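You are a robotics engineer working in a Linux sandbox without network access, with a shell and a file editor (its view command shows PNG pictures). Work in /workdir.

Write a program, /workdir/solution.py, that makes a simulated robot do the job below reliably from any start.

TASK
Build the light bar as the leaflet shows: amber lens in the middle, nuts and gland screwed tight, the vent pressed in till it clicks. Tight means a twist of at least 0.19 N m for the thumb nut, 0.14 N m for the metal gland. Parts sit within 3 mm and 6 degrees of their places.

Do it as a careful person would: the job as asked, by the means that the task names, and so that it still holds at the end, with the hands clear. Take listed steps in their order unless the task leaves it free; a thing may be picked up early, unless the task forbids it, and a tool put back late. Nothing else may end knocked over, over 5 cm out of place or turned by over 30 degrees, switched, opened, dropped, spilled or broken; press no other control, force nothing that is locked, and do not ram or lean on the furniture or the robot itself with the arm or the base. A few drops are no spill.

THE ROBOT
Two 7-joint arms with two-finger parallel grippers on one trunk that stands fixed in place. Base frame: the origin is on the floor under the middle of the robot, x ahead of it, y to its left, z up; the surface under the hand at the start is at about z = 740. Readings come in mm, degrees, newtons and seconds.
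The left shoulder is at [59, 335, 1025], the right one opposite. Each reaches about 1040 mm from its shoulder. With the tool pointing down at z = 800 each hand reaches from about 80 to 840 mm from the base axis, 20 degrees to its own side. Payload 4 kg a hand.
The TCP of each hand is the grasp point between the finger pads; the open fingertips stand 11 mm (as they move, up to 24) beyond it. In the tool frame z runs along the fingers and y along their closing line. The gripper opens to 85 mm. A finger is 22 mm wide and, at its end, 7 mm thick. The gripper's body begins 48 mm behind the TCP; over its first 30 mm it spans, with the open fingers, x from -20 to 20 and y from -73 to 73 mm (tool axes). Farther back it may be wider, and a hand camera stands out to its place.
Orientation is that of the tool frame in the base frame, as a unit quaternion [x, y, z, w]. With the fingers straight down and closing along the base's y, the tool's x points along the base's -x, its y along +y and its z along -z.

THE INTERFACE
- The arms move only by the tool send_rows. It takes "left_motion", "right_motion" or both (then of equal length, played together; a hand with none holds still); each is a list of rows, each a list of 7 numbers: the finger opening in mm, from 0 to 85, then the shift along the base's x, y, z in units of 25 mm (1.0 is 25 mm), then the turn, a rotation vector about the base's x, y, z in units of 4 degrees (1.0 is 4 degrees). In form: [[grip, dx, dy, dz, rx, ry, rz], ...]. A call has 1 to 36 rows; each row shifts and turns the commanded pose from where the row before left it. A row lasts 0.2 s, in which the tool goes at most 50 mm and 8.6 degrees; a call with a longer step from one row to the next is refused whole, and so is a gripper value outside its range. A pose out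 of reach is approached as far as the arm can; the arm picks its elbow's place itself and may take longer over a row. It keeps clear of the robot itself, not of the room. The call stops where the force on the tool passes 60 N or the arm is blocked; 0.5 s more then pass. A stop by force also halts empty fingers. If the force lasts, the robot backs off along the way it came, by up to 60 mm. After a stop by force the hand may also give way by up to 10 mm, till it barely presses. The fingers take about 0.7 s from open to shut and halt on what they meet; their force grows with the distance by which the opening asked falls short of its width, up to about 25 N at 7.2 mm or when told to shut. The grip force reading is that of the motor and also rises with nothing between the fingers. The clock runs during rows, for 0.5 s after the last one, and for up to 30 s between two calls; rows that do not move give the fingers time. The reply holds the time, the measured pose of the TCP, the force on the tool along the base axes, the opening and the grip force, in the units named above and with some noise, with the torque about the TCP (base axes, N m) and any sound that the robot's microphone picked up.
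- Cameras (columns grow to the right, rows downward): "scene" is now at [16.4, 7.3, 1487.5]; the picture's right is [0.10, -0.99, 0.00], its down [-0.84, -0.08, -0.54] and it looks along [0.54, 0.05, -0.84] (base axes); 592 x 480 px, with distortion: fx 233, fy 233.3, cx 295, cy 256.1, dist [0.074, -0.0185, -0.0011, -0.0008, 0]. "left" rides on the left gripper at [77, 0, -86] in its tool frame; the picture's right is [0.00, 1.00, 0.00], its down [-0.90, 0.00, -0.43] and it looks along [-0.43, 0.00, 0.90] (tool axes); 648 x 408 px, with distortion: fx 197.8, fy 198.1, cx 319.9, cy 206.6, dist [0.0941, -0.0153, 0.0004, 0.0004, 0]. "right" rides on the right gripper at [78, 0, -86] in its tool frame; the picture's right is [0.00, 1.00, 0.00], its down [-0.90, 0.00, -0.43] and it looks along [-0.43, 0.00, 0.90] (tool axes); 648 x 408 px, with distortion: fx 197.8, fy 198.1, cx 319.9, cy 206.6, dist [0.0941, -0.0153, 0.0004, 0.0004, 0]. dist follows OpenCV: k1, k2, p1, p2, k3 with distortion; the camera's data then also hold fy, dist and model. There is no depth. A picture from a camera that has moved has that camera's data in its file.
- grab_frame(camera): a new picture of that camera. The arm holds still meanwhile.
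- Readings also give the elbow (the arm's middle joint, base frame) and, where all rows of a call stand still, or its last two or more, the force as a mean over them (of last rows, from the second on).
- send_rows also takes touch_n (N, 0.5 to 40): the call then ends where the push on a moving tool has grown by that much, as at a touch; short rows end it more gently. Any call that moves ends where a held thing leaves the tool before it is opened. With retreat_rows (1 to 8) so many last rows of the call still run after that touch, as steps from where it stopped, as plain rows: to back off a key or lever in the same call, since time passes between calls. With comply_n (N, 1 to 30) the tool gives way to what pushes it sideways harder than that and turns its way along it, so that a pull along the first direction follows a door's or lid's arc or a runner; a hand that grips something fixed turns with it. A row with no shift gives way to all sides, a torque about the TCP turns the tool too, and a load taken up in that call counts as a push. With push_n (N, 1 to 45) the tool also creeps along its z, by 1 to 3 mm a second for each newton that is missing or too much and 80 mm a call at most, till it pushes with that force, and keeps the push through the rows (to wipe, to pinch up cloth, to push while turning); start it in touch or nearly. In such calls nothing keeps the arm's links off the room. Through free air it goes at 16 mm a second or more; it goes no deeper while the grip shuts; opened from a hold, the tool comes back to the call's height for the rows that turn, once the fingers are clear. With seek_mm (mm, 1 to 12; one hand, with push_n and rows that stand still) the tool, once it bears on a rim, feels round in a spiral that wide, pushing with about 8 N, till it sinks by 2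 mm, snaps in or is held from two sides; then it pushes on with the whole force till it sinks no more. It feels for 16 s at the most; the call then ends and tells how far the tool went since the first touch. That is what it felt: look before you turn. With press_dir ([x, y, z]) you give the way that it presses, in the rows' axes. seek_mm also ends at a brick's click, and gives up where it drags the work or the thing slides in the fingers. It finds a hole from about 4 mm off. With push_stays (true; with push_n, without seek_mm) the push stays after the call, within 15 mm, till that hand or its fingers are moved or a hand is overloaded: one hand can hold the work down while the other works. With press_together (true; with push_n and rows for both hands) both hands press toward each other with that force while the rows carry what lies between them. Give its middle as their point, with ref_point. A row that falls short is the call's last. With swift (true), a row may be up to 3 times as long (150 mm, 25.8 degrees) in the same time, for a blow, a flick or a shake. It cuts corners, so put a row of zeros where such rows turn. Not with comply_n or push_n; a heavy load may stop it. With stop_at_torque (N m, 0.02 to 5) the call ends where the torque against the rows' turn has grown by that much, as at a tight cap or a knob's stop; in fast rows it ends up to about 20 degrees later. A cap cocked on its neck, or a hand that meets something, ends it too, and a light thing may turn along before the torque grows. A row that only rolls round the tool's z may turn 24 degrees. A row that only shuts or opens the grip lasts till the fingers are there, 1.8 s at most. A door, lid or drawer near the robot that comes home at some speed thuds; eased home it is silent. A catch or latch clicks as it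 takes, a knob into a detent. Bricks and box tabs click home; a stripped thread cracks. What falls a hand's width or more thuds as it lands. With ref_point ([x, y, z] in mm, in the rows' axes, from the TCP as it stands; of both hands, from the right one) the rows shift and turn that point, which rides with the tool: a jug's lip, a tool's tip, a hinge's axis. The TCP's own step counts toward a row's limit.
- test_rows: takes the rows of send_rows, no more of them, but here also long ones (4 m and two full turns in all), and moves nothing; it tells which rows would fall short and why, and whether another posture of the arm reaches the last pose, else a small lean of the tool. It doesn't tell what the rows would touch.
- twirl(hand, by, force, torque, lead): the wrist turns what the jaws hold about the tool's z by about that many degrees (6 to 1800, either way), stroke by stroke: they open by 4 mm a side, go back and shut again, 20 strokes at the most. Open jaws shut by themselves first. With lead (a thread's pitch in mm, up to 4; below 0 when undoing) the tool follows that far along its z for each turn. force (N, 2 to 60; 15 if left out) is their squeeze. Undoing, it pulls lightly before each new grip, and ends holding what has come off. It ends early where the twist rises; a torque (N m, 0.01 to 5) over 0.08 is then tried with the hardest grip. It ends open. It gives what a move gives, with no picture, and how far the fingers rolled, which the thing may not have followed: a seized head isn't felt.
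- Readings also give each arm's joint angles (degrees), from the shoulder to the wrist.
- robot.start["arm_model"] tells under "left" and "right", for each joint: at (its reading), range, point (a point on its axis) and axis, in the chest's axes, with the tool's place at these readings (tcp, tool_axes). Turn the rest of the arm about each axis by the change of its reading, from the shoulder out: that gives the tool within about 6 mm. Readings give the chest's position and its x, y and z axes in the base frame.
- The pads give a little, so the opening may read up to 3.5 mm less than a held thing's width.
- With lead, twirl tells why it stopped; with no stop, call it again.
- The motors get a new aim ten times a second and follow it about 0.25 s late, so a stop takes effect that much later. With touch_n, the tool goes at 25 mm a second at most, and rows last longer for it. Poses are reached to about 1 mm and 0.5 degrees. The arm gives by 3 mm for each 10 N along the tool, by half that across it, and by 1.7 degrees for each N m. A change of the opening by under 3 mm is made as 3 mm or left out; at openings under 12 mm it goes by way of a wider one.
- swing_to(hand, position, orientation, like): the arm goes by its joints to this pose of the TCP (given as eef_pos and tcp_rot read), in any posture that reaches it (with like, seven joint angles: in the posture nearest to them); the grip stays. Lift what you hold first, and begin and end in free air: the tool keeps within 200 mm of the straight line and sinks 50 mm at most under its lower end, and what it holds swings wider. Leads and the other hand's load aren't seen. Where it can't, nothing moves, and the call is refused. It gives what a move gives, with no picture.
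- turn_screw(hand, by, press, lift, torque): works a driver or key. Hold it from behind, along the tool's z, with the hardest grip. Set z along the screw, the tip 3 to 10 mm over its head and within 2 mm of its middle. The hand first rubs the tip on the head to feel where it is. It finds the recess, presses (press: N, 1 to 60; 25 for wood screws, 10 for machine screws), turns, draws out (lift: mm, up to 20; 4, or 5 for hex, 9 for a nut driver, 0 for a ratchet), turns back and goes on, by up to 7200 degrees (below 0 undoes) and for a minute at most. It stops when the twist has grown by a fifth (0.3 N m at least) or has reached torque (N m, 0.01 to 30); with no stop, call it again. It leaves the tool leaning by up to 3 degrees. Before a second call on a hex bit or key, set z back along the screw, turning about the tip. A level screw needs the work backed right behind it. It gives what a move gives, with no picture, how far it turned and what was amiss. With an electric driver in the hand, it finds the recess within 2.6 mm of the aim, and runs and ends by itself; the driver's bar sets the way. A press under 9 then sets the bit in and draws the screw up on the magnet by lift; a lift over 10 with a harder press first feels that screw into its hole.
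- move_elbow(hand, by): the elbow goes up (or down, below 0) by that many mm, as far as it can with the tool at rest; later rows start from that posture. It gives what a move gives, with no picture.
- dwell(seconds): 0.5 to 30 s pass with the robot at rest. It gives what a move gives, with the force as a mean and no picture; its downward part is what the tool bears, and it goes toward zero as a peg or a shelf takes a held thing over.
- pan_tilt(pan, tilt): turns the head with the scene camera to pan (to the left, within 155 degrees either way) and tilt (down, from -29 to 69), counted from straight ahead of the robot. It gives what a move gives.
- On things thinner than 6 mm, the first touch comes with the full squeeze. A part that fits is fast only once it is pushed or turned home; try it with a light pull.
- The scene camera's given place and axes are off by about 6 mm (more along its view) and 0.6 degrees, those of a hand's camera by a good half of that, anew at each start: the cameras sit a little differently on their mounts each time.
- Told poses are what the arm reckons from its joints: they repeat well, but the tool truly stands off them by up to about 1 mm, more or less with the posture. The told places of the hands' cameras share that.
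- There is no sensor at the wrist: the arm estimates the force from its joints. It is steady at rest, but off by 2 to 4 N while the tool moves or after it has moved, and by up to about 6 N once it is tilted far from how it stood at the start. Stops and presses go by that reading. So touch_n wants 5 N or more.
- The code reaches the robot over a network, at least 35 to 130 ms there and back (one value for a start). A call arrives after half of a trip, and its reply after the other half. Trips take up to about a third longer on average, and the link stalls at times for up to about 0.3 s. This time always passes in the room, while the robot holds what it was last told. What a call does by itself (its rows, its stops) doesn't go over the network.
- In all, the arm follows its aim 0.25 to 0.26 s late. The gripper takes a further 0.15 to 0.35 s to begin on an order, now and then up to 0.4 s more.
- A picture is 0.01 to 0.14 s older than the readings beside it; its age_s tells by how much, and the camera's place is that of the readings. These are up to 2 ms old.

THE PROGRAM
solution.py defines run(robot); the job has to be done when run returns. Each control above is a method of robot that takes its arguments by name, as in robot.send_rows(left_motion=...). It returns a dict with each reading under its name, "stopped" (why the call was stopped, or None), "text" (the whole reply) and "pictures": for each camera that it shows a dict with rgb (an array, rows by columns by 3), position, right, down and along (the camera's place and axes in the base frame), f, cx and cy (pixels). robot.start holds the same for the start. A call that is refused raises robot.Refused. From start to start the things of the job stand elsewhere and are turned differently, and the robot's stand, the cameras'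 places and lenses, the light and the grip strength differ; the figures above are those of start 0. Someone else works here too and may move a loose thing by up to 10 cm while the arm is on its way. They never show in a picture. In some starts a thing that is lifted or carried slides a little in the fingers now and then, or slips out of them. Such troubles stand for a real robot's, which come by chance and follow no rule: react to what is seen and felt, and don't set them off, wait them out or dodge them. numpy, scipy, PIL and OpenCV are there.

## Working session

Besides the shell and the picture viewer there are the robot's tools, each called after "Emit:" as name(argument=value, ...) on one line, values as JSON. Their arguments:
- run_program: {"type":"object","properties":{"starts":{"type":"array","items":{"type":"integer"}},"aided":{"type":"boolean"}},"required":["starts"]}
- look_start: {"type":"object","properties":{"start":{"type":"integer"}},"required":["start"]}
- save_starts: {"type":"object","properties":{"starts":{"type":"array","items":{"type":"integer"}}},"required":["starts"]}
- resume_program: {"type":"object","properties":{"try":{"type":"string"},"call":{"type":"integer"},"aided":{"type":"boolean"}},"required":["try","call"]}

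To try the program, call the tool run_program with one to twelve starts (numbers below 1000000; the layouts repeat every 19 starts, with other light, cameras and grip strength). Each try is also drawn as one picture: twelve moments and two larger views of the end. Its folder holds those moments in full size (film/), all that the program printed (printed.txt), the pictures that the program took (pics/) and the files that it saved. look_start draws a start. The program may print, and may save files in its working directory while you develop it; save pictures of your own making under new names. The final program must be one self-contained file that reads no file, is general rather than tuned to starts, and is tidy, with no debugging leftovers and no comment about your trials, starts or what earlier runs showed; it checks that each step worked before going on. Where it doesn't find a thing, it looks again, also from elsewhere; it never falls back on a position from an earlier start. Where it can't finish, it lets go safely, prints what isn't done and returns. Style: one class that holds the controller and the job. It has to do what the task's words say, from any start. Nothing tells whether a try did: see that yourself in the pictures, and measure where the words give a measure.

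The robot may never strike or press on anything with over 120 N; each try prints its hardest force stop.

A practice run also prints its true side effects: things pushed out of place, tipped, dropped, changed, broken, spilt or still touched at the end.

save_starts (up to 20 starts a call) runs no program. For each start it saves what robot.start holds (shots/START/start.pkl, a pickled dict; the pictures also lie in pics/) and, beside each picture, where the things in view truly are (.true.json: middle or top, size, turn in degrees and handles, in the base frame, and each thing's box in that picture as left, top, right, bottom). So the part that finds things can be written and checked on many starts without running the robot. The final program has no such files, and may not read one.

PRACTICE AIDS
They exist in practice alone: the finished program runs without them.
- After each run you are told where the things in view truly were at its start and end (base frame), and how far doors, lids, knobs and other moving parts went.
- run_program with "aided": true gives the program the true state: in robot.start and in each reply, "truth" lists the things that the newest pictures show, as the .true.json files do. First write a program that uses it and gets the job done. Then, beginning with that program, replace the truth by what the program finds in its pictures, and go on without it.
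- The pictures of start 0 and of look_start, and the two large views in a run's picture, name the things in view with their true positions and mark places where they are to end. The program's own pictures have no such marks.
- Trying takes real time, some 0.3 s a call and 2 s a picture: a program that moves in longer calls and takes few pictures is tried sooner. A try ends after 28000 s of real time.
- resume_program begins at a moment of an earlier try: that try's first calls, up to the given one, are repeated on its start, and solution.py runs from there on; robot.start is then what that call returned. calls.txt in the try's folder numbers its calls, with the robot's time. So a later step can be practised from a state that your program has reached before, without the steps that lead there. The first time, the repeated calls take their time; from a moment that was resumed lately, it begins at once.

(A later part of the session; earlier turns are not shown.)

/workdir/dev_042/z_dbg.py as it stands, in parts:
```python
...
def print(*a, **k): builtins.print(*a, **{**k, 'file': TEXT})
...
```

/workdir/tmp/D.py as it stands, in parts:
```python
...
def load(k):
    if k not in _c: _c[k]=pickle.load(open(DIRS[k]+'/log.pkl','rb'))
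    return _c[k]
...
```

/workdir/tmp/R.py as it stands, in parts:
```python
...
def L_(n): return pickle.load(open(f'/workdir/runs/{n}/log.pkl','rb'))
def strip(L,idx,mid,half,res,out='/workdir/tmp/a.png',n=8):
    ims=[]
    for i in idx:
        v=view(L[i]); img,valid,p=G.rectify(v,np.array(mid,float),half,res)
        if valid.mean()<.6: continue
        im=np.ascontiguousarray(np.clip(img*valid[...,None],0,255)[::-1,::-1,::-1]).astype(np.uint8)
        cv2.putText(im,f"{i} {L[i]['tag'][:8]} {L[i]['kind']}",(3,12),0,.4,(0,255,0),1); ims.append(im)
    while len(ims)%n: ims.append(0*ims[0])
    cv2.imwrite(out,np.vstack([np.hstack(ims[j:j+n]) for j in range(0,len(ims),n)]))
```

Emit:
run_program(starts=[97,98,99,100,101,102,103,104,105,106,107,111])

```text
start 97: the program ran to its end; ended at 1823 s after 907 calls; force stops 0; side effects: none; picture: runs/045_start97/film.png
truly, at the start (base frame, mm): finned lamp base middle [573.0, -106.0, 759.0], turned -84.0 degrees; potted driver middle [681.0, 202.0, 751.0], turned 68.0 degrees; led module middle [466.0, 363.0, 744.0], turned 151.0 degrees; reflector cup middle [648.0, 128.0, 752.0], turned 37.0 degrees; flood lens middle [676.0, 340.0, 749.0], turned 177.0 degrees; led module middle [421.0, 210.0, 744.0], turned -113.0 degrees; reflector cup middle [754.0, 157.0, 752.0], turned 43.0 degrees; amber lens middle [492.0, 179.0, 749.0], turned -171.0 degrees; led module middle [469.0, 291.0, 744.0], turned 180.0 degrees; reflector cup middle [378.0, 85.0, 752.0], turned -93.0 degrees; flood lens middle [579.0, 128.0, 749.0], turned 87.0 degrees; lamp gasket middle [425.0, -137.0, 754.0], turned -92.0 degrees; lamp hood middle [695.0, -107.0, 761.0], turned -90.0 degrees; thumb nut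 middle [507.0, -538.0, 749.0], turned 108.0 degrees; thumb nut middle [393.0, -433.0, 749.0], turned 88.0 degrees; thumb nut middle [444.0, -353.0, 749.0], turned 142.0 degrees
truly, at the end (base frame, mm): finned lamp base middle [572.0, -105.0, 759.0], turned -84.0 degrees; potted driver middle [562.0, -2.0, 775.0], turned -84.0 degrees; led module middle [571.0, -95.0, 768.0], turned 95.0 degrees; flood lens middle [576.0, -143.0, 794.0], turned 94.0 degrees; led module middle [567.0, -49.0, 768.0], turned 95.0 degrees; reflector cup middle [567.0, -49.0, 778.0], turned -27.0 degrees; amber lens middle [572.0, -96.0, 794.0], turned 120.0 degrees; led module middle [576.0, -142.0, 768.0], turned 95.0 degrees; flood lens middle [567.0, -50.0, 794.0], turned 47.0 degrees; lamp gasket middle [570.0, -75.0, 766.0], turned -84.0 degrees; lamp hood middle [569.0, -74.0, 789.0], turned -84.0 degrees; thumb nut middle [529.0, 47.0, 782.0], turned -83.0 degrees; thumb nut middle [609.0, -196.0, 782.0], turned 58.0 degrees; thumb nut middle [585.0, 53.0, 782.0], turned -119.0 degrees; thumb nut middle [553.0, -202.0, 782.0], turned 2.0 degrees; metal gland middle [606.0, -250.0, 774.0], turned -168.0 degrees
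The light bar is built.

start 98: the program ran to its end; ended at 1793 s after 927 calls; force stops 0; side effects: none; picture: runs/045_start98/film.png
truly, at the start (base frame, mm): finned lamp base middle [631.0, -92.0, 759.0], turned -84.0 degrees; potted driver middle [780.0, 151.0, 751.0], turned 113.0 degrees; led module middle [494.0, 163.0, 744.0], turned 169.0 degrees; reflector cup middle [483.0, 247.0, 752.0], turned -52.0 degrees; flood lens middle [630.0, 280.0, 749.0], turned -140.0 degrees; led module middle [498.0, 343.0, 744.0], turned 79.0 degrees; reflector cup middle [656.0, 383.0, 752.0], turned -68.0 degrees; amber lens middle [811.0, 251.0, 749.0], turned 157.0 degrees; led module middle [485.0, 93.0, 744.0], turned 135.0 degrees; reflector cup middle [631.0, 209.0, 752.0], turned 39.0 degrees; flood lens middle [636.0, 137.0, 749.0], turned -60.0 degrees; lamp gasket middle [492.0, -164.0, 754.0], turned -87.0 degrees; lamp hood middle [775.0, -66.0, 761.0], turned -92.0 degrees; thumb nut middle [445.0, -398.0, 749.0], turned 151.0 degrees; thumb nut middle [750.0, -310.0, 749.0], turned -49.0 degrees; thumb nut middle [496.0, -347.0, 749.0], turned -105.0 degrees
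truly, at the end (base frame, mm): finned lamp base middle [628.0, -91.0, 759.0], turned -83.0 degrees; potted driver middle [615.0, 12.0, 775.0], turned 97.0 degrees; led module middle [621.0, -35.0, 768.0], turned 97.0 degrees; reflector cup middle [621.0, -35.0, 778.0], turned -121.0 degrees; flood lens middle [621.0, -35.0, 794.0], turned 137.0 degrees; led module middle [633.0, -128.0, 768.0], turned -83.0 degrees; amber lens middle [627.0, -82.0, 794.0], turned 89.0 degrees; led module middle [627.0, -82.0, 768.0], turned 97.0 degrees; reflector cup middle [633.0, -129.0, 778.0], turned -30.0 degrees; flood lens middle [633.0, -129.0, 794.0], turned -82.0 degrees; lamp gasket middle [624.0, -61.0, 766.0], turned -83.0 degrees; lamp hood middle [624.0, -61.0, 789.0], turned 98.0 degrees; thumb nut middle [636.0, 67.0, 782.0], turned -91.0 degrees; thumb nut middle [612.0, -188.0, 782.0], turned 48.0 degrees; thumb nut middle [668.0, -181.0, 782.0], turned -149.0 degrees; thumb nut middle [581.0, 60.0, 782.0], turned -139.0 degrees
The light bar is built.

start 99: the program ran to its end; ended at 1935 s after 1003 calls; force stops 0; side effects: none; picture: runs/045_start99/film.png
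truly, at the start (base frame, mm): finned lamp base middle [575.0, -2.0, 759.0], turned -90.0 degrees; potted driver middle [499.0, 218.0, 751.0], turned 42.0 degrees; led module middle [423.0, 364.0, 744.0], turned -90.0 degrees; reflector cup middle [588.0, 373.0, 752.0], turned 95.0 degrees; flood lens middle [525.0, 370.0, 749.0], turned 26.0 degrees; led module middle [460.0, 292.0, 744.0], turned -101.0 degrees; reflector cup middle [705.0, 285.0, 752.0], turned -45.0 degrees; amber lens middle [535.0, 509.0, 749.0], turned -128.0 degrees; led module middle [416.0, 193.0, 744.0], turned 14.0 degrees; reflector cup middle [776.0, 395.0, 752.0], turned 89.0 degrees; flood lens middle [599.0, 227.0, 749.0], turned -92.0 degrees; lamp gasket middle [457.0, 9.0, 754.0], turned -94.0 degrees; lamp hood middle [701.0, 37.0, 761.0], turned 90.0 degrees; thumb nut middle [490.0, -207.0, 749.0], turned 144.0 degrees; thumb nut middle [500.0, -387.0, 749.0], turned 99.0 degrees; thumb nut middle [537.0, -320.0, 749.0], turned -105.0 degrees
truly, at the end (base frame, mm): finned lamp base middle [575.0, -1.0, 759.0], turned -90.0 degrees; potted driver middle [575.0, 103.0, 775.0], turned -90.0 degrees; led module middle [575.0, 56.0, 768.0], turned 90.0 degrees; reflector cup middle [575.0, -38.0, 778.0], turned 35.0 degrees; flood lens middle [575.0, 56.0, 794.0], turned -64.0 degrees; led module middle [575.0, 9.0, 768.0], turned 90.0 degrees; reflector cup middle [575.0, 9.0, 778.0], turned -120.0 degrees; amber lens middle [575.0, 9.0, 794.0], turned 127.0 degrees; led module middle [575.0, -38.0, 768.0], turned -90.0 degrees; reflector cup middle [575.0, 56.0, 778.0], turned 14.0 degrees; flood lens middle [575.0, -38.0, 794.0], turned -122.0 degrees; lamp gasket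 middle [575.0, 31.0, 766.0], turned -90.0 degrees; lamp hood middle [575.0, 30.0, 789.0], turned 90.0 degrees; thumb nut middle [602.0, -95.0, 782.0], turned -105.0 degrees; thumb nut middle [547.0, 155.0, 782.0], turned -129.0 degrees; thumb nut middle [603.0, 155.0, 782.0], turned 60.0 degrees
Setback: the gland is not where it was seen
Setback: no gland in sight
The light bar is built.

start 100: the program ran to its end; ended at 3241 s after 1613 calls; force stops 0; side effects: none; picture: runs/045_start100/film.png
truly, at the start (base frame, mm): finned lamp base middle [613.0, 21.0, 759.0], turned -92.0 degrees; potted driver middle [698.0, 276.0, 751.0], turned -107.0 degrees; led module middle [559.0, 346.0, 744.0], turned 169.0 degrees; reflector cup middle [805.0, 274.0, 752.0], turned 1.0 degrees; flood lens middle [562.0, 497.0, 749.0], turned -116.0 degrees; led module middle [458.0, 413.0, 744.0], turned -130.0 degrees; reflector cup middle [546.0, 268.0, 752.0], turned 89.0 degrees; amber lens middle [727.0, 444.0, 749.0], turned 13.0 degrees; led module middle [898.0, 194.0, 744.0], turned -158.0 degrees; reflector cup middle [457.0, 180.0, 752.0], turned 104.0 degrees; flood lens middle [633.0, 247.0, 749.0], turned -85.0 degrees; lamp gasket middle [494.0, -4.0, 754.0], turned -94.0 degrees; lamp hood middle [727.0, 26.0, 761.0], turned -93.0 degrees; thumb nut middle [763.0, -172.0, 749.0], turned 158.0 degrees; thumb nut middle [446.0, -227.0, 749.0], turned -25.0 degrees; thumb nut middle [755.0, -253.0, 749.0], turned -62.0 degrees
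truly, at the end (base frame, mm): finned lamp base middle [612.0, 24.0, 759.0], turned -92.0 degrees; potted driver middle [615.0, 129.0, 775.0], turned 88.0 degrees; led module middle [613.0, 34.0, 768.0], turned 88.0 degrees; reflector cup middle [613.0, 34.0, 778.0], turned -78.0 degrees; flood lens middle [615.0, 81.0, 794.0], turned 139.0 degrees; led module middle [615.0, 81.0, 768.0], turned 88.0 degrees; reflector cup middle [611.0, -13.0, 778.0], turned 27.0 degrees; amber lens middle [613.0, 34.0, 794.0], turned -95.0 degrees; led module middle [611.0, -13.0, 768.0], turned 88.0 degrees; reflector cup middle [615.0, 81.0, 778.0], turned 29.0 degrees; flood lens middle [611.0, -13.0, 794.0], turned -117.0 degrees; lamp gasket middle [613.0, 56.0, 766.0], turned -92.0 degrees; lamp hood middle [614.0, 55.0, 789.0], turned -92.0 degrees; thumb nut middle [637.0, -70.0, 782.0], turned 68.0 degrees; thumb nut middle [581.0, -69.0, 782.0], turned 22.0 degrees; thumb nut middle [589.0, 181.0, 782.0], turned -162.0 degrees
Setback: the nut is not between the fingers
Setback: the right hand fell short
Setback: the right hand fell short
Setback: the right hand fell short
Setback: the right hand fell short
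Setback: no nut in sight
Setback: no nut in sight
Setback: no nut in sight
Setback: no nut in sight
Setback: no nut in sight
Not done: nut, gland, vent

start 101: the program ran to its end; ended at 1863 s after 937 calls; force stops 0; side effects: none; picture: runs/045_start101/film.png
truly, at the start (base frame, mm): finned lamp base middle [637.0, -51.0, 759.0], turned -89.0 degrees; potted driver middle [790.0, 219.0, 751.0], turned -110.0 degrees; led module middle [528.0, 420.0, 744.0], turned 126.0 degrees; reflector cup middle [512.0, 108.0, 752.0], turned -98.0 degrees; flood lens middle [559.0, 207.0, 749.0], turned -96.0 degrees; led module middle [455.0, 342.0, 744.0], turned -129.0 degrees; reflector cup middle [526.0, 320.0, 752.0], turned 40.0 degrees; amber lens middle [694.0, 401.0, 749.0], turned 170.0 degrees; led module middle [683.0, 180.0, 744.0], turned -116.0 degrees; reflector cup middle [716.0, 269.0, 752.0], turned -39.0 degrees; flood lens middle [834.0, 147.0, 749.0], turned -159.0 degrees; lamp gasket middle [504.0, -93.0, 754.0], turned -88.0 degrees; lamp hood middle [799.0, -82.0, 761.0], turned -96.0 degrees; thumb nut middle [536.0, -266.0, 749.0], turned 92.0 degrees; thumb nut middle [500.0, -380.0, 749.0], turned 36.0 degrees; thumb nut middle [419.0, -139.0, 749.0], turned 80.0 degrees
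truly, at the end (base frame, mm): finned lamp base middle [637.0, -52.0, 759.0], turned -90.0 degrees; potted driver middle [637.0, 52.0, 775.0], turned -90.0 degrees; led module middle [637.0, -42.0, 768.0], turned 90.0 degrees; reflector cup middle [637.0, -89.0, 778.0], turned -15.0 degrees; flood lens middle [638.0, -89.0, 794.0], turned -141.0 degrees; led module middle [637.0, 5.0, 768.0], turned 90.0 degrees; reflector cup middle [637.0, 5.0, 778.0], turned -19.0 degrees; amber lens middle [638.0, -42.0, 794.0], turned 80.0 degrees; led module middle [637.0, -89.0, 768.0], turned 90.0 degrees; reflector cup middle [638.0, -42.0, 778.0], turned -113.0 degrees; flood lens middle [637.0, 4.0, 794.0], turned 126.0 degrees; lamp gasket middle [638.0, -21.0, 766.0], turned -90.0 degrees; lamp hood middle [638.0, -21.0, 789.0], turned -90.0 degrees; thumb nut middle [610.0, -146.0, 782.0], turned 168.0 degrees; thumb nut middle [609.0, 104.0, 782.0], turned 180.0 degrees; thumb nut middle [665.0, 104.0, 782.0], turned -5.0 degrees
Setback: the module has moved
The light bar is built.

start 102: the program ran to its end; ended at 1701 s after 862 calls; force stops 0; side effects: none; picture: runs/045_start102/film.png
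truly, at the start (base frame, mm): finned lamp base middle [561.0, -27.0, 759.0], turned -93.0 degrees; potted driver middle [404.0, 168.0, 751.0], turned 122.0 degrees; led module middle [467.0, 353.0, 744.0], turned -140.0 degrees; reflector cup middle [429.0, 428.0, 752.0], turned -69.0 degrees; flood lens middle [726.0, 334.0, 749.0], turned -120.0 degrees; led module middle [419.0, 279.0, 744.0], turned 24.0 degrees; reflector cup middle [709.0, 413.0, 752.0], turned 160.0 degrees; amber lens middle [709.0, 239.0, 749.0], turned -66.0 degrees; led module middle [644.0, 311.0, 744.0], turned -20.0 degrees; reflector cup middle [531.0, 261.0, 752.0], turned -35.0 degrees; flood lens middle [488.0, 194.0, 749.0], turned 20.0 degrees; lamp gasket middle [438.0, -47.0, 754.0], turned -90.0 degrees; lamp hood middle [709.0, 43.0, 761.0], turned 94.0 degrees; thumb nut middle [410.0, -344.0, 749.0], turned 94.0 degrees; thumb nut middle [415.0, -418.0, 749.0], turned 177.0 degrees; thumb nut middle [760.0, -413.0, 749.0], turned -128.0 degrees
truly, at the end (base frame, mm): finned lamp base middle [562.0, -27.0, 759.0], turned -93.0 degrees; potted driver middle [567.0, 77.0, 775.0], turned 87.0 degrees; led module middle [562.0, -17.0, 768.0], turned 87.0 degrees; flood lens middle [560.0, -64.0, 794.0], turned 148.0 degrees; led module middle [564.0, 30.0, 768.0], turned -93.0 degrees; amber lens middle [562.0, -17.0, 794.0], turned -129.0 degrees; led module middle [560.0, -64.0, 768.0], turned -93.0 degrees; flood lens middle [564.0, 30.0, 794.0], turned -42.0 degrees; lamp gasket middle [563.0, 4.0, 766.0], turned -93.0 degrees; lamp hood middle [564.0, 4.0, 789.0], turned 87.0 degrees; thumb nut middle [597.0, 128.0, 782.0], turned 175.0 degrees; thumb nut middle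 [541.0, 130.0, 782.0], turned -33.0 degrees; thumb nut middle [585.0, -122.0, 782.0], turned -5.0 degrees; thumb nut middle [529.0, -119.0, 782.0], turned -38.0 degrees; metal gland middle [575.0, -175.0, 774.0], turned -166.0 degrees; breather vent middle [533.0, -173.0, 767.0], turned 77.0 degrees
Setback: the left hand was stopped: stopped in row 4 (left hand): the held thing left the tool; the commanded pose is now the measured one
The light bar is built.

start 103: the program ran to its end; ended at 1761 s after 910 calls; force stops 0; side effects: none; picture: runs/045_start103/film.png
truly, at the start (base frame, mm): finned lamp base middle [600.0, -9.0, 759.0], turned -88.0 degrees; potted driver middle [484.0, 525.0, 751.0], turned 160.0 degrees; led module middle [410.0, 419.0, 744.0], turned 164.0 degrees; reflector cup middle [634.0, 397.0, 752.0], turned 60.0 degrees; flood lens middle [612.0, 497.0, 749.0], turned -99.0 degrees; led module middle [615.0, 269.0, 744.0], turned -18.0 degrees; reflector cup middle [603.0, 333.0, 752.0], turned -105.0 degrees; amber lens middle [491.0, 386.0, 749.0], turned -1.0 degrees; led module middle [476.0, 205.0, 744.0], turned -99.0 degrees; reflector cup middle [781.0, 279.0, 752.0], turned 149.0 degrees; flood lens middle [448.0, 276.0, 749.0], turned -105.0 degrees; lamp gasket middle [482.0, -10.0, 754.0], turned -90.0 degrees; lamp hood middle [707.0, 19.0, 761.0], turned -90.0 degrees; thumb nut middle [456.0, -306.0, 749.0], turned 171.0 degrees; thumb nut middle [708.0, -192.0, 749.0], turned -127.0 degrees; thumb nut middle [377.0, -38.0, 749.0], turned 82.0 degrees
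truly, at the end (base frame, mm): finned lamp base middle [598.0, -12.0, 759.0], turned -89.0 degrees; potted driver middle [597.0, 93.0, 775.0], turned 91.0 degrees; led module middle [598.0, -2.0, 768.0], turned 90.0 degrees; reflector cup middle [599.0, -49.0, 778.0], turned -14.0 degrees; flood lens middle [599.0, -49.0, 794.0], turned 157.0 degrees; led module middle [598.0, 46.0, 768.0], turned -89.0 degrees; reflector cup middle [599.0, -2.0, 778.0], turned -157.0 degrees; amber lens middle [599.0, -1.0, 794.0], turned -91.0 degrees; led module middle [599.0, -49.0, 768.0], turned -89.0 degrees; reflector cup middle [598.0, 46.0, 778.0], turned 105.0 degrees; flood lens middle [598.0, 45.0, 794.0], turned -178.0 degrees; lamp gasket middle [598.0, 19.0, 766.0], turned -89.0 degrees; lamp hood middle [598.0, 19.0, 789.0], turned -89.0 degrees; thumb nut middle [628.0, -105.0, 782.0], turned -58.0 degrees; thumb nut middle [572.0, -106.0, 782.0], turned -59.0 degrees; thumb nut middle [624.0, 145.0, 782.0], turned 163.0 degrees
Setback: the left hand was stopped: stopped in row 5 (left hand): the held thing left the tool; the commanded pose is now the measured one
The light bar is built.

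start 104: the program ran to its end; ended at 1917 s after 999 calls; force stops 0; side effects: none; picture: runs/045_start104/film.png
truly, at the start (base frame, mm): finned lamp base middle [595.0, 71.0, 759.0], turned -89.0 degrees; potted driver middle [677.0, 499.0, 751.0], turned -60.0 degrees; led module middle [473.0, 313.0, 744.0], turned 179.0 degrees; reflector cup middle [839.0, 318.0, 752.0], turned 91.0 degrees; flood lens middle [507.0, 487.0, 749.0], turned 82.0 degrees; led module middle [668.0, 373.0, 744.0], turned 140.0 degrees; reflector cup middle [400.0, 373.0, 752.0], turned 85.0 degrees; amber lens middle [662.0, 605.0, 749.0], turned -100.0 degrees; led module middle [479.0, 387.0, 744.0], turned -150.0 degrees; reflector cup middle [542.0, 555.0, 752.0], turned 14.0 degrees; flood lens middle [563.0, 330.0, 749.0], turned 62.0 degrees; lamp gasket middle [466.0, 88.0, 754.0], turned -87.0 degrees; lamp hood middle [715.0, 136.0, 761.0], turned -89.0 degrees; thumb nut middle [424.0, -167.0, 749.0], turned 57.0 degrees; thumb nut middle [733.0, -146.0, 749.0], turned -171.0 degrees; thumb nut middle [685.0, -84.0, 749.0], turned 34.0 degrees
truly, at the end (base frame, mm): finned lamp base middle [595.0, 73.0, 759.0], turned -89.0 degrees; potted driver middle [593.0, 177.0, 775.0], turned -89.0 degrees; led module middle [595.0, 36.0, 768.0], turned 90.0 degrees; reflector cup middle [594.0, 130.0, 778.0], turned 15.0 degrees; flood lens middle [594.0, 131.0, 794.0], turned -22.0 degrees; led module middle [595.0, 83.0, 768.0], turned 90.0 degrees; reflector cup middle [595.0, 83.0, 778.0], turned -6.0 degrees; amber lens middle [595.0, 83.0, 794.0], turned 140.0 degrees; led module middle [594.0, 130.0, 768.0], turned 90.0 degrees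; reflector cup middle [595.0, 36.0, 778.0], turned -46.0 degrees; flood lens middle [596.0, 36.0, 794.0], turned -29.0 degrees; lamp gasket middle [594.0, 104.0, 766.0], turned -90.0 degrees; lamp hood middle [595.0, 104.0, 789.0], turned -89.0 degrees; thumb nut middle [568.0, -21.0, 782.0], turned 117.0 degrees; thumb nut middle [624.0, -20.0, 782.0], turned -56.0 degrees; thumb nut middle [565.0, 229.0, 782.0], turned 33.0 degrees
Setback: the module has moved
The light bar is built.

start 105: the program ran to its end; ended at 2038 s after 1054 calls; force stops 0; side effects: none; picture: runs/045_start105/film.png
truly, at the start (base frame, mm): finned lamp base middle [611.0, -26.0, 759.0], turned -92.0 degrees; potted driver middle [726.0, 136.0, 751.0], turned -85.0 degrees; led module middle [467.0, 312.0, 744.0], turned 43.0 degrees; reflector cup middle [547.0, 215.0, 752.0], turned -180.0 degrees; flood lens middle [683.0, 280.0, 749.0], turned -143.0 degrees; led module middle [615.0, 340.0, 744.0], turned -81.0 degrees; reflector cup middle [566.0, 275.0, 752.0], turned 158.0 degrees; amber lens middle [534.0, 464.0, 749.0], turned 117.0 degrees; led module middle [890.0, 166.0, 744.0], turned 62.0 degrees; reflector cup middle [512.0, 381.0, 752.0], turned -162.0 degrees; flood lens middle [717.0, 201.0, 749.0], turned -174.0 degrees; lamp gasket middle [482.0, -27.0, 754.0], turned -90.0 degrees; lamp hood middle [772.0, -60.0, 761.0], turned -88.0 degrees; thumb nut middle [457.0, -263.0, 749.0], turned 173.0 degrees; thumb nut middle [581.0, -231.0, 749.0], turned -18.0 degrees; thumb nut middle [789.0, -248.0, 749.0], turned 162.0 degrees
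truly, at the end (base frame, mm): finned lamp base middle [609.0, -27.0, 759.0], turned -92.0 degrees; potted driver middle [612.0, 77.0, 775.0], turned -91.0 degrees; led module middle [610.0, 30.0, 768.0], turned -92.0 degrees; flood lens middle [611.0, 30.0, 794.0], turned 125.0 degrees; led module middle [609.0, -17.0, 768.0], turned -92.0 degrees; amber lens middle [609.0, -17.0, 794.0], turned 9.0 degrees; led module middle [607.0, -64.0, 768.0], turned -92.0 degrees; flood lens middle [607.0, -64.0, 794.0], turned 136.0 degrees; lamp gasket middle [610.0, 4.0, 766.0], turned -92.0 degrees; lamp hood middle [610.0, 3.0, 789.0], turned 88.0 degrees; thumb nut middle [634.0, -122.0, 782.0], turned -76.0 degrees; thumb nut middle [642.0, 128.0, 782.0], turned 87.0 degrees; thumb nut middle [578.0, -120.0, 782.0], turned -110.0 degrees; thumb nut middle [586.0, 130.0, 782.0], turned 66.0 degrees; metal gland middle [624.0, -174.0, 774.0], turned -15.0 degrees; breather vent middle [582.0, -173.0, 767.0], turned 122.0 degrees
Setback: the flood is not between the fingers
The light bar is built.

start 106: the program ran to its end; ended at 1759 s after 890 calls; force stops 0; side effects: none; picture: runs/045_start106/film.png
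truly, at the start (base frame, mm): finned lamp base middle [514.0, 42.0, 759.0], turned -87.0 degrees; potted driver middle [695.0, 209.0, 751.0], turned -38.0 degrees; led module middle [527.0, 318.0, 744.0], turned -36.0 degrees; reflector cup middle [541.0, 399.0, 752.0], turned -177.0 degrees; flood lens middle [586.0, 461.0, 749.0], turned -29.0 degrees; led module middle [331.0, 421.0, 744.0], turned 39.0 degrees; reflector cup middle [421.0, 523.0, 752.0], turned -134.0 degrees; amber lens middle [396.0, 358.0, 749.0], turned 98.0 degrees; led module middle [390.0, 240.0, 744.0], turned 132.0 degrees; reflector cup middle [624.0, 272.0, 752.0], turned 48.0 degrees; flood lens middle [614.0, 187.0, 749.0], turned 5.0 degrees; lamp gasket middle [389.0, 53.0, 754.0], turned -93.0 degrees; lamp hood middle [672.0, -6.0, 761.0], turned 103.0 degrees; thumb nut middle [356.0, -317.0, 749.0], turned 143.0 degrees; thumb nut middle [443.0, -201.0, 749.0], turned 150.0 degrees; thumb nut middle [348.0, -130.0, 749.0], turned 23.0 degrees
truly, at the end (base frame, mm): finned lamp base middle [512.0, 42.0, 759.0], turned -87.0 degrees; potted driver middle [507.0, 145.0, 775.0], turned -87.0 degrees; led module middle [509.0, 99.0, 768.0], turned -87.0 degrees; reflector cup middle [510.0, 98.0, 778.0], turned 112.0 degrees; flood lens middle [510.0, 98.0, 794.0], turned -124.0 degrees; led module middle [514.0, 5.0, 768.0], turned 93.0 degrees; amber lens middle [512.0, 51.0, 794.0], turned 11.0 degrees; led module middle [512.0, 51.0, 768.0], turned 93.0 degrees; reflector cup middle [512.0, 52.0, 778.0], turned -23.0 degrees; flood lens middle [515.0, 5.0, 794.0], turned -53.0 degrees; lamp gasket middle [511.0, 72.0, 766.0], turned -87.0 degrees; lamp hood middle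 [511.0, 72.0, 789.0], turned 93.0 degrees; thumb nut middle [532.0, 199.0, 782.0], turned -131.0 degrees; thumb nut middle [476.0, 196.0, 782.0], turned -84.0 degrees; thumb nut middle [546.0, -51.0, 782.0], turned 125.0 degrees; thumb nut middle [490.0, -54.0, 782.0], turned -76.0 degrees
The light bar is built.

start 107: the program ran to its end; ended at 1751 s after 876 calls; force stops 0; side effects: none; picture: runs/045_start107/film.png
truly, at the start (base frame, mm): finned lamp base middle [516.0, 51.0, 759.0], turned -90.0 degrees; potted driver middle [522.0, 380.0, 751.0], turned -168.0 degrees; led module middle [355.0, 540.0, 744.0], turned 95.0 degrees; reflector cup middle [554.0, 454.0, 752.0], turned -94.0 degrees; flood lens middle [451.0, 347.0, 749.0], turned 128.0 degrees; led module middle [440.0, 412.0, 744.0], turned -13.0 degrees; reflector cup middle [625.0, 448.0, 752.0], turned 10.0 degrees; amber lens middle [371.0, 374.0, 749.0], turned 57.0 degrees; led module middle [363.0, 273.0, 744.0], turned -129.0 degrees; reflector cup middle [435.0, 491.0, 752.0], turned 104.0 degrees; flood lens middle [649.0, 241.0, 749.0], turned 73.0 degrees; lamp gasket middle [395.0, 50.0, 754.0], turned -90.0 degrees; lamp hood middle [661.0, 40.0, 761.0], turned 93.0 degrees; thumb nut middle [443.0, -199.0, 749.0], turned 123.0 degrees; thumb nut middle [322.0, -59.0, 749.0], turned -59.0 degrees; thumb nut middle [625.0, -156.0, 749.0], turned 107.0 degrees
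truly, at the end (base frame, mm): finned lamp base middle [515.0, 52.0, 759.0], turned -89.0 degrees; potted driver middle [513.0, 156.0, 775.0], turned 91.0 degrees; led module middle [515.0, 15.0, 768.0], turned -89.0 degrees; reflector cup middle [515.0, 14.0, 778.0], turned -168.0 degrees; flood lens middle [516.0, 14.0, 794.0], turned 38.0 degrees; led module middle [514.0, 109.0, 768.0], turned -89.0 degrees; reflector cup middle [513.0, 109.0, 778.0], turned -44.0 degrees; amber lens middle [515.0, 61.0, 794.0], turned -32.0 degrees; led module middle [515.0, 62.0, 768.0], turned 91.0 degrees; reflector cup middle [515.0, 61.0, 778.0], turned 30.0 degrees; flood lens middle [513.0, 109.0, 794.0], turned 14.0 degrees; lamp gasket middle [514.0, 83.0, 766.0], turned -89.0 degrees; lamp hood middle [514.0, 83.0, 789.0], turned 91.0 degrees; thumb nut middle [484.0, 208.0, 782.0], turned -116.0 degrees; thumb nut middle [540.0, 209.0, 782.0], turned 22.0 degrees; thumb nut middle [488.0, -42.0, 782.0], turned 179.0 degrees
The light bar is built.

start 111: the program ran to its end; ended at 1760 s after 856 calls; force stops 0; side effects: none; picture: runs/045_start111/film.png
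truly, at the start (base frame, mm): finned lamp base middle [582.0, -51.0, 759.0], turned -90.0 degrees; potted driver middle [487.0, 124.0, 751.0], turned 89.0 degrees; led module middle [395.0, 189.0, 744.0], turned 73.0 degrees; reflector cup middle [651.0, 465.0, 752.0], turned -92.0 degrees; flood lens middle [455.0, 434.0, 749.0], turned -109.0 degrees; led module middle [497.0, 258.0, 744.0], turned -158.0 degrees; reflector cup middle [681.0, 109.0, 752.0], turned -169.0 degrees; amber lens middle [642.0, 225.0, 749.0], turned 17.0 degrees; led module middle [531.0, 182.0, 744.0], turned 98.0 degrees; reflector cup middle [767.0, 199.0, 752.0], turned 37.0 degrees; flood lens middle [596.0, 161.0, 749.0], turned 165.0 degrees; lamp gasket middle [445.0, -50.0, 754.0], turned -90.0 degrees; lamp hood middle [698.0, -105.0, 761.0], turned -89.0 degrees; thumb nut middle [397.0, -443.0, 749.0], turned 126.0 degrees; thumb nut middle [687.0, -436.0, 749.0], turned 107.0 degrees; thumb nut middle [403.0, -260.0, 749.0], turned 1.0 degrees
truly, at the end (base frame, mm): finned lamp base middle [581.0, -50.0, 759.0], turned -90.0 degrees; potted driver middle [582.0, 55.0, 775.0], turned 90.0 degrees; led module middle [581.0, 7.0, 768.0], turned 90.0 degrees; reflector cup middle [581.0, -40.0, 778.0], turned 177.0 degrees; flood lens middle [582.0, 8.0, 794.0], turned 146.0 degrees; led module middle [582.0, -40.0, 768.0], turned 90.0 degrees; amber lens middle [581.0, -40.0, 794.0], turned -57.0 degrees; led module middle [581.0, -86.0, 768.0], turned 90.0 degrees; reflector cup middle [582.0, 7.0, 778.0], turned -39.0 degrees; flood lens middle [581.0, -86.0, 794.0], turned 149.0 degrees; lamp gasket middle [581.0, -19.0, 766.0], turned -90.0 degrees; lamp hood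 middle [582.0, -19.0, 789.0], turned -90.0 degrees; thumb nut middle [610.0, 106.0, 782.0], turned -125.0 degrees; thumb nut middle [553.0, -144.0, 782.0], turned -156.0 degrees; thumb nut middle [609.0, -144.0, 782.0], turned -63.0 degrees; thumb nut middle [554.0, 106.0, 782.0], turned 4.0 degrees
The light bar is built.
```

View /workdir/runs/045_start100/film.png

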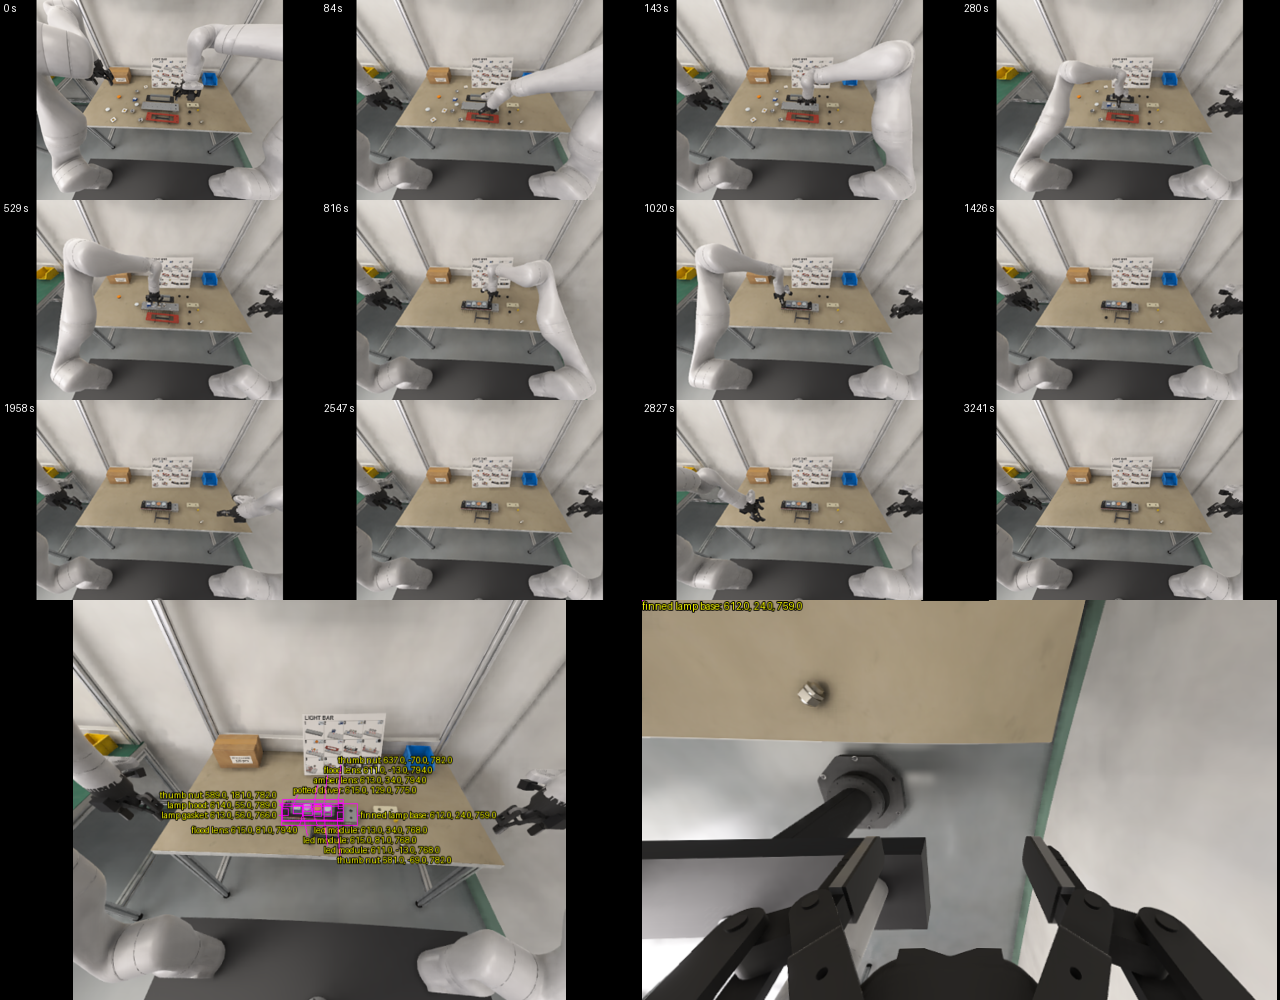

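```bash
cd /workdir; ls runs/045_start100 runs/045_start100/film; ls runs/045_start100/pics | wc -l; ls runs/045_start100/pics | tail -5; cat runs/045_start100/printed.txt; python3 - <<'E'
import pickle,json,glob
for f in glob.glob('shots/5/pics/*true.json'):
    for t in json.load(open(f)) if isinstance(json.load(open(f)),list) else json.load(open(f)).get('things',[]):
        if 'nut' in t['name'] or 'gland' in t['name'] or 'vent' in t['name']: print(f[-20:],t['name'],t.get('centre'))
E
awk '{print $NF}' runs/045_start100/calls.txt | uniq -c | tail -400 | awk '{printf "%s*%s ",$2,$1}' | cut -c1-2500
```

```text
runs/045_start100:
calls.txt
film
film.png
pics
printed.txt
solution.py

runs/045_start100/film:
00_0s.png
01_84s.png
02_143s.png
03_280s.png
04_529s.png
05_816s.png
06_1020s.png
07_1426s.png
08_1958s.png
09_2547s.png
10_2827s.png
11_3241s.png
742
990_right.png
994_left.json
994_left.png
998_left.json
998_left.png
Setback: the nut is not between the fingers
Setback: the right hand fell short
Setback: the right hand fell short
Setback: the right hand fell short
Setback: the right hand fell short
Setback: no nut in sight
Setback: no nut in sight
Setback: no nut in sight
Setback: no nut in sight
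Setback: no nut in sight
Not done: nut, gland, vent
/000_scene.true.json thumb nut [763.0, -172.0, 749.0]
/000_scene.true.json thumb nut [446.0, -227.0, 749.0]
/000_scene.true.json thumb nut [755.0, -253.0, 749.0]
/000_right.true.json thumb nut [763.0, -172.0, 749.0]
/000_right.true.json thumb nut [446.0, -227.0, 749.0]
/000_right.true.json thumb nut [755.0, -253.0, 749.0]
s/000_left.true.json thumb nut [763.0, -172.0, 749.0]
s/000_left.true.json thumb nut [446.0, -227.0, 749.0]
s/000_left.true.json thumb nut [755.0, -253.0, 749.0]
send_rows*1 grab_frame*1 send_rows*1 swing_to*1 test_rows*1 send_rows*1 grab_frame*1 test_rows*1 send_rows*1 grab_frame*1 test_rows*1 send_rows*1 grab_frame*1 test_rows*1 send_rows*1 grab_frame*1 send_rows*1 swing_to*1 test_rows*1 send_rows*1 grab_frame*1 test_rows*1 send_rows*1 grab_frame*1 test_rows*1 send_rows*1 grab_frame*1 send_rows*1 test_rows*1 send_rows*1 grab_frame*1 send_rows*1 test_rows*1 send_rows*1 grab_frame*1 send_rows*1 test_rows*1 send_rows*1 grab_frame*1 send_rows*1 test_rows*1 send_rows*1 grab_frame*1 send_rows*1 test_rows*1 send_rows*1 grab_frame*1 test_rows*1 send_rows*1 grab_frame*1 test_rows*1 send_rows*1 grab_frame*1 send_rows*1 test_rows*1 send_rows*1 grab_frame*1 test_rows*1 send_rows*1 grab_frame*1 test_rows*1 send_rows*1 grab_frame*1 test_rows*1 send_rows*1 grab_frame*1 send_rows*1 swing_to*1 test_rows*1 send_rows*1 grab_frame*1 test_rows*1 send_rows*1 grab_frame*1 send_rows*1 test_rows*1 send_rows*1 grab_frame*1 send_rows*1 test_rows*1 send_rows*1 grab_frame*1 send_rows*1 test_rows*1 send_rows*1 grab_frame*1 send_rows*1 test_rows*1 send_rows*1 grab_frame*1 send_rows*1 test_rows*1 send_rows*1 grab_frame*1 test_rows*1 send_rows*1 grab_frame*1 test_rows*1 send_rows*1 grab_frame*1 test_rows*1 send_rows*1 grab_frame*1 send_rows*1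 test_rows*1 send_rows*1 grab_frame*1 test_rows*1 send_rows*1 grab_frame*1 send_rows*1 test_rows*1 send_rows*1 grab_frame*1 test_rows*1 send_rows*1 grab_frame*1 test_rows*1 send_rows*1 grab_frame*1 test_rows*1 send_rows*1 grab_frame*1 send_rows*1 test_rows*1 send_rows*1 grab_frame*1 test_rows*1 send_rows*1 grab_frame*1 test_rows*1 send_rows*1 grab_frame*1 test_rows*1 send_rows*1 grab_frame*1 send_rows*1 test_rows*1 send_rows*1 grab_frame*1 send_rows*1 test_rows*1 send_rows*1 grab_frame*1 send_rows*1 test_rows*1 send_rows*1 grab_frame*1 test_rows*1 send_rows*1 grab_frame*1 send_rows*1 test_rows*1 send_rows*1 grab_frame*1 test_rows*1 send_rows*1 grab_frame*1 test_rows*1 send_rows*1 grab_frame*1 test_rows*1 send_rows*1 grab_frame*1 send_rows*1 swing_to*1 test_rows*1 send_rows*1 grab_frame*1 test_rows*1 send_rows*1 grab_frame*1 test_rows*1 send_rows*1 grab_frame*1 send_rows*1 test_rows*1 send_rows*1 grab_frame*1 test_rows*1 send_rows*1 grab_frame*1 test_rows*1 send_rows*1 grab_frame*1 send_rows*1 test_rows*1 send_rows*1 grab_frame*1 send_rows*1 test_rows*1 send_rows*1 grab_frame*1 test_rows*1 send_rows*1 grab_frame*1 send_rows*1 test_rows*1 send_rows*1 grab_frame*1 send_rows*1 test_rows*1 send_rows*1 grab_frame*
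```

```bash
cd /workdir && grep -n twirl runs/045_start100/calls.txt | tail -3; awk '$2>1100 && $2<1440' runs/045_start100/calls.txt | awk '{printf "%s:%s:%s ",$1,$2,$4}' | sed 's/send_rows/S/g;s/grab_frame/G/g;s/test_rows/t/g' | fold -w 220; cat runs/045_start100/pics/990_right.json
```

```text
722:722 1350.1 s twirl
724:724 1366.1 s twirl
726:726 1380.1 s twirl
653:1106.9:S 654:1119.9:S 655:1125.0:S 656:1125.1:t 657:1126.3:S 658:1128.6:S 659:1128.7:G 660:1132.1:S 661:1133.8:S 662:1134.8:S 663:1142.2:twirl 664:1144.8:S 665:1152.4:twirl 666:1155.0:S 667:1169.6:twirl 668:1171.7:S 
669:1184.2:twirl 670:1187.8:S 671:1188.0:t 672:1192.6:S 673:1192.8:G 674:1193.2:t 675:1195.9:S 676:1196.0:G 677:1198.2:S 678:1199.2:S 679:1200.6:S 680:1200.8:G 681:1202.2:S 682:1202.4:t 683:1205.9:S 684:1206.0:G 685:1209
.5:S 686:1209.6:G 687:1211.1:S 688:1212.3:S 689:1213.5:S 690:1214.8:S 691:1216.0:S 692:1217.3:S 693:1218.5:S 694:1219.8:S 695:1221.0:S 696:1222.2:S 697:1223.5:S 698:1225.1:S 699:1226.4:S 700:1226.5:t 701:1229.8:S 702:122
9.9:G 703:1234.5:S 704:1236.2:S 705:1237.2:S 706:1250.4:S 707:1263.4:S 708:1275.8:S 709:1288.5:S 710:1301.3:S 711:1314.3:S 712:1319.2:S 713:1319.3:t 714:1320.8:S 715:1324.7:S 716:1324.8:G 717:1329.4:S 718:1331.1:S 719:13
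32.3:S 720:1339.6:twirl 721:1342.2:S 722:1350.1:twirl 723:1352.7:S 724:1366.1:twirl 725:1367.9:S 726:1380.1:twirl 727:1380.3:t 728:1381.5:S 729:1385.6:S 730:1385.7:G 731:1386.1:t 732:1388.4:S 733:1388.5:G 734:1390.7:S 73
5:1391.7:S 736:1393.2:S 737:1393.3:G 738:1394.8:S 739:1395.8:t 740:1396.0:t 741:1399.8:S 742:1400.0:G 743:1400.9:t 744:1402.7:S 745:1404.3:S 746:1405.6:S 747:1406.8:S 748:1408.1:S 749:1409.3:S 750:1410.6:S 751:1411.8:S 7
52:1413.0:S 753:1414.3:S 754:1415.5:S 755:1416.8:S 756:1418.0:S 757:1419.7:S 758:1420.9:S 759:1426.0:S 760:1426.2:t 761:1431.2:S 762:1431.3:G 763:1431.8:t 764:1434.3:S 765:1434.6:G 766:1436.8:S 767:1437.8:S 768:1439.2:S 
769:1439.4:G {"position": [489.5, -8.2, 913.7], "right": [0.6057, -0.7956, -0.0005], "down": [-0.7814, -0.5951, 0.1882], "along": [-0.1501, -0.1137, -0.9822], "f": 197.8, "cx": 319.9, "cy": 206.6, "fy": 198.1, "dist": [0.0941, -0.0153, 0.0004, 0.0004, 0], "model": "radial", "age_s": 0.027}
```

```bash
cd /workdir && awk '$2>1430 && $2<1700' runs/045_start100/calls.txt | awk '{printf "%s:%s:%s ",$1,$2,$4}' | sed 's/send_rows/S/g;s/grab_frame/G/g;s/test_rows/t/g' | fold -w 220; cat > tmp/pics.py <<'E'
import sys,glob,cv2,numpy as np,json
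d=sys.argv[1]; a,b=int(sys.argv[2]),int(sys.argv[3]); n=int(sys.argv[4]) if len(sys.argv)>4 else 3
fs=sorted((int(f.split('/')[-1].split('_')[0]),f) for f in glob.glob(f'/workdir/runs/{d}/pics/*.png'))
ims=[]
for i,f in fs:
    if a<=i<=b and 'scene' not in f:
        im=cv2.imread(f); j=json.load(open(f[:-3]+'json'))
        cv2.putText(im,f"{f.split('/')[-1][:-4]} {j['position']}",(3,16),0,.55,(0,255,0),2); ims.append(im)
while len(ims)%n: ims.append(0*ims[0])
m=np.vstack([np.hstack(ims[j:j+n]) for j in range(0,len(ims),n)])
s=min(1,1700/m.shape[1]); cv2.imwrite('/workdir/tmp/a.png',cv2.resize(m,None,fx=s,fy=s,interpolation=cv2.INTER_AREA))
E
python3 tmp/pics.py 045_start100 729 790
```

```text
761:1431.2:S 762:1431.3:G 763:1431.8:t 764:1434.3:S 765:1434.6:G 766:1436.8:S 767:1437.8:S 768:1439.2:S 769:1439.4:G 770:1440.8:S 771:1441.0:t 772:1443.7:S 773:1443.8:G 774:1447.3:S 775:1447.4:G 776:1448.9:S 777:1450.2:S
 778:1451.4:S 779:1452.6:S 780:1453.8:S 781:1455.1:S 782:1456.3:S 783:1457.6:S 784:1458.8:S 785:1460.0:S 786:1461.7:S 787:1462.9:S 788:1463.1:t 789:1466.3:S 790:1466.5:G 791:1466.7:t 792:1468.4:S 793:1468.5:G 794:1471.9:
S 795:1474.0:S 796:1475.0:S 797:1476.5:S 798:1477.8:S 799:1479.0:S 800:1479.2:t 801:1482.9:S 802:1483.0:G 803:1488.1:S 804:1488.3:t 805:1492.5:S 806:1492.7:G 807:1494.9:t 808:1499.7:S 809:1499.9:G 810:1505.4:S 811:1505.5
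:t 812:1509.4:S 813:1509.5:G 814:1514.7:S 815:1514.8:t 816:1519.0:S 817:1519.2:G 818:1527.6:S 819:1527.8:t 820:1532.2:S 821:1532.3:G 822:1535.5:t 823:1537.7:S 824:1537.9:G 825:1545.4:S 826:1545.6:t 827:1549.8:S 828:1549.
9:G 829:1556.5:S 830:1556.7:t 831:1560.9:S 832:1561.1:G 833:1565.2:S 834:1565.3:t 835:1569.6:S 836:1569.7:G 837:1576.4:S 838:1576.5:t 839:1581.1:S 840:1581.2:G 841:1581.6:t 842:1586.6:S 843:1586.8:G 844:1587.9:t 845:1592
.9:S 846:1593.1:G 847:1596.3:t 848:1599.5:S 849:1599.7:G 850:1605.0:S 851:1605.2:t 852:1609.6:S 853:1609.7:G 854:1614.2:S 855:1614.4:t 856:1617.8:S 857:1618.0:G 858:1619.8:t 859:1622.7:S 860:1622.8:G 861:1623.1:t 862:162
6.8:S 863:1626.9:G 864:1632.0:S 865:1632.1:t 866:1635.5:S 867:1635.7:G 868:1640.6:S 869:1640.8:t 870:1644.7:S 871:1644.9:G 872:1650.2:S 873:1650.4:t 874:1654.6:S 875:1654.8:G 876:1657.7:t 877:1660.6:S 878:1660.7:G 879:16
61.1:t 880:1663.8:S 881:1663.9:G 882:1670.4:S 883:1670.6:t 884:1674.8:S 885:1674.9:G 886:1679.9:S 887:1680.0:t 888:1683.3:S 889:1683.4:G 890:1683.8:t 891:1686.3:S 892:1686.4:G 893:1686.8:t 894:1689.8:S 895:1690.0:G 896:1
690.4:t 897:1693.1:S 898:1693.2:G 899:1693.7:t 900:1698.8:S 
```

View /workdir/tmp/a.png

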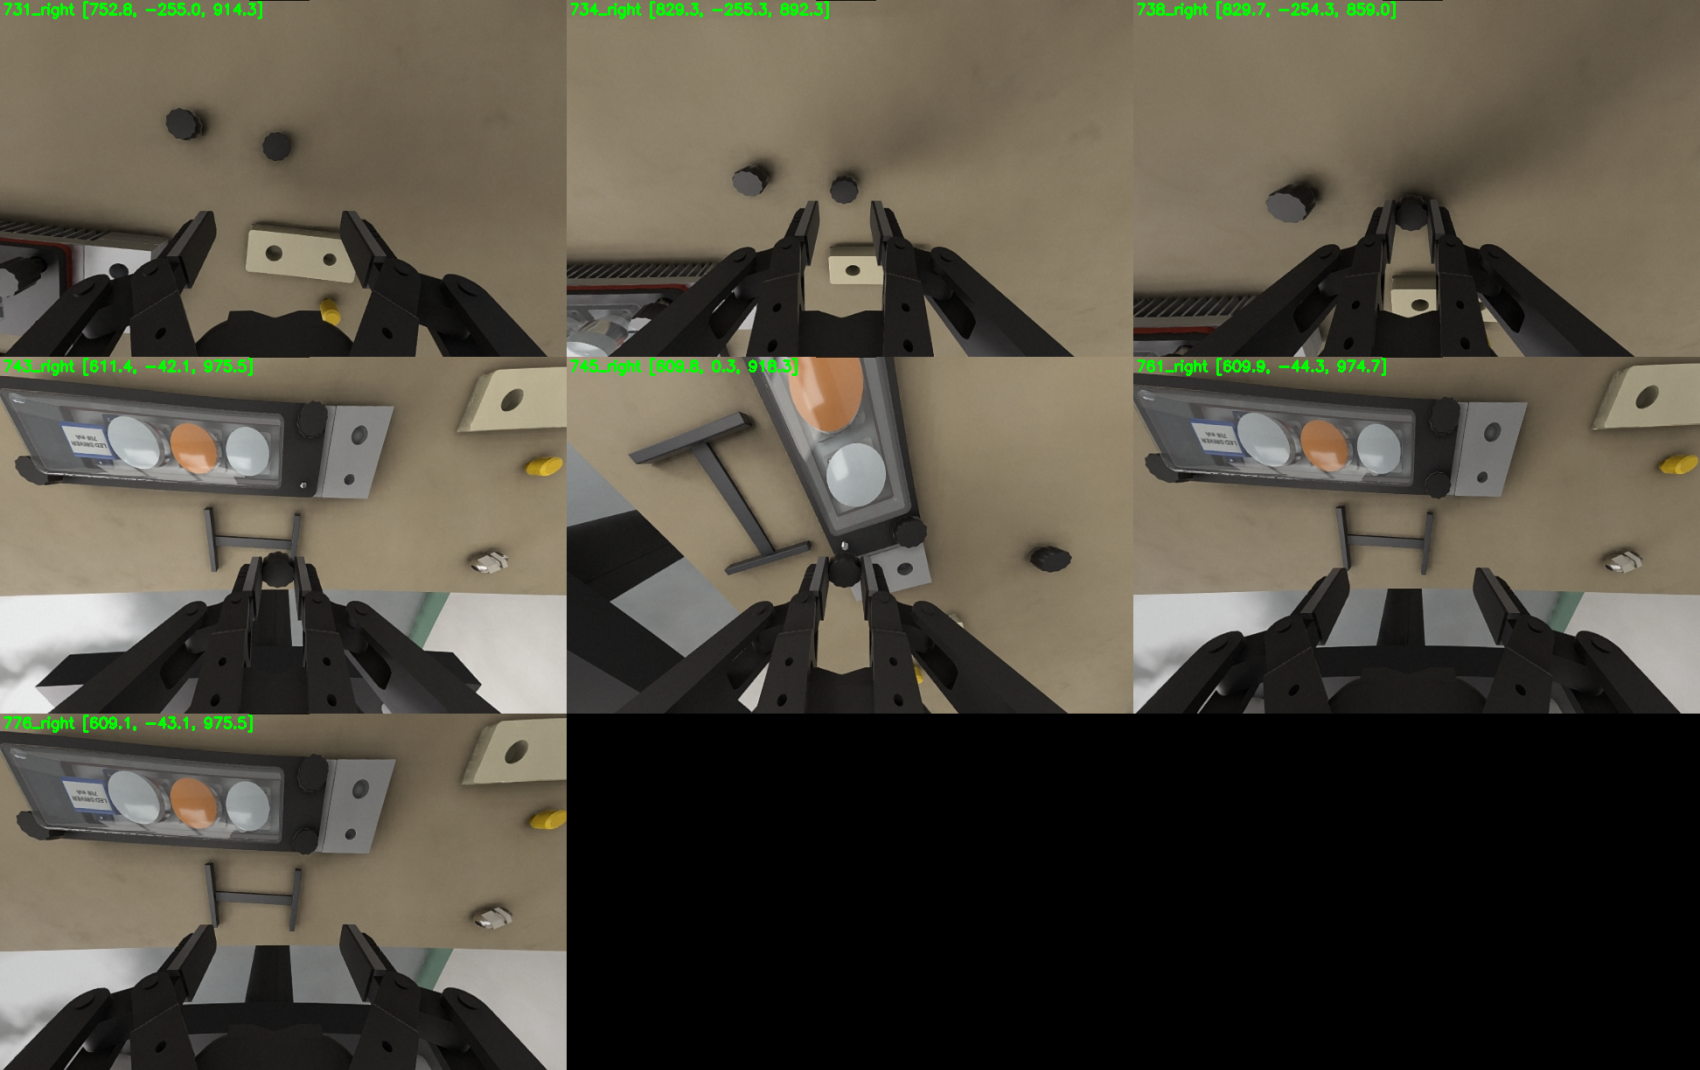

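```bash
cd /workdir && python3 tmp/pics.py 045_start100 788 880
```

```text
(no output)
```

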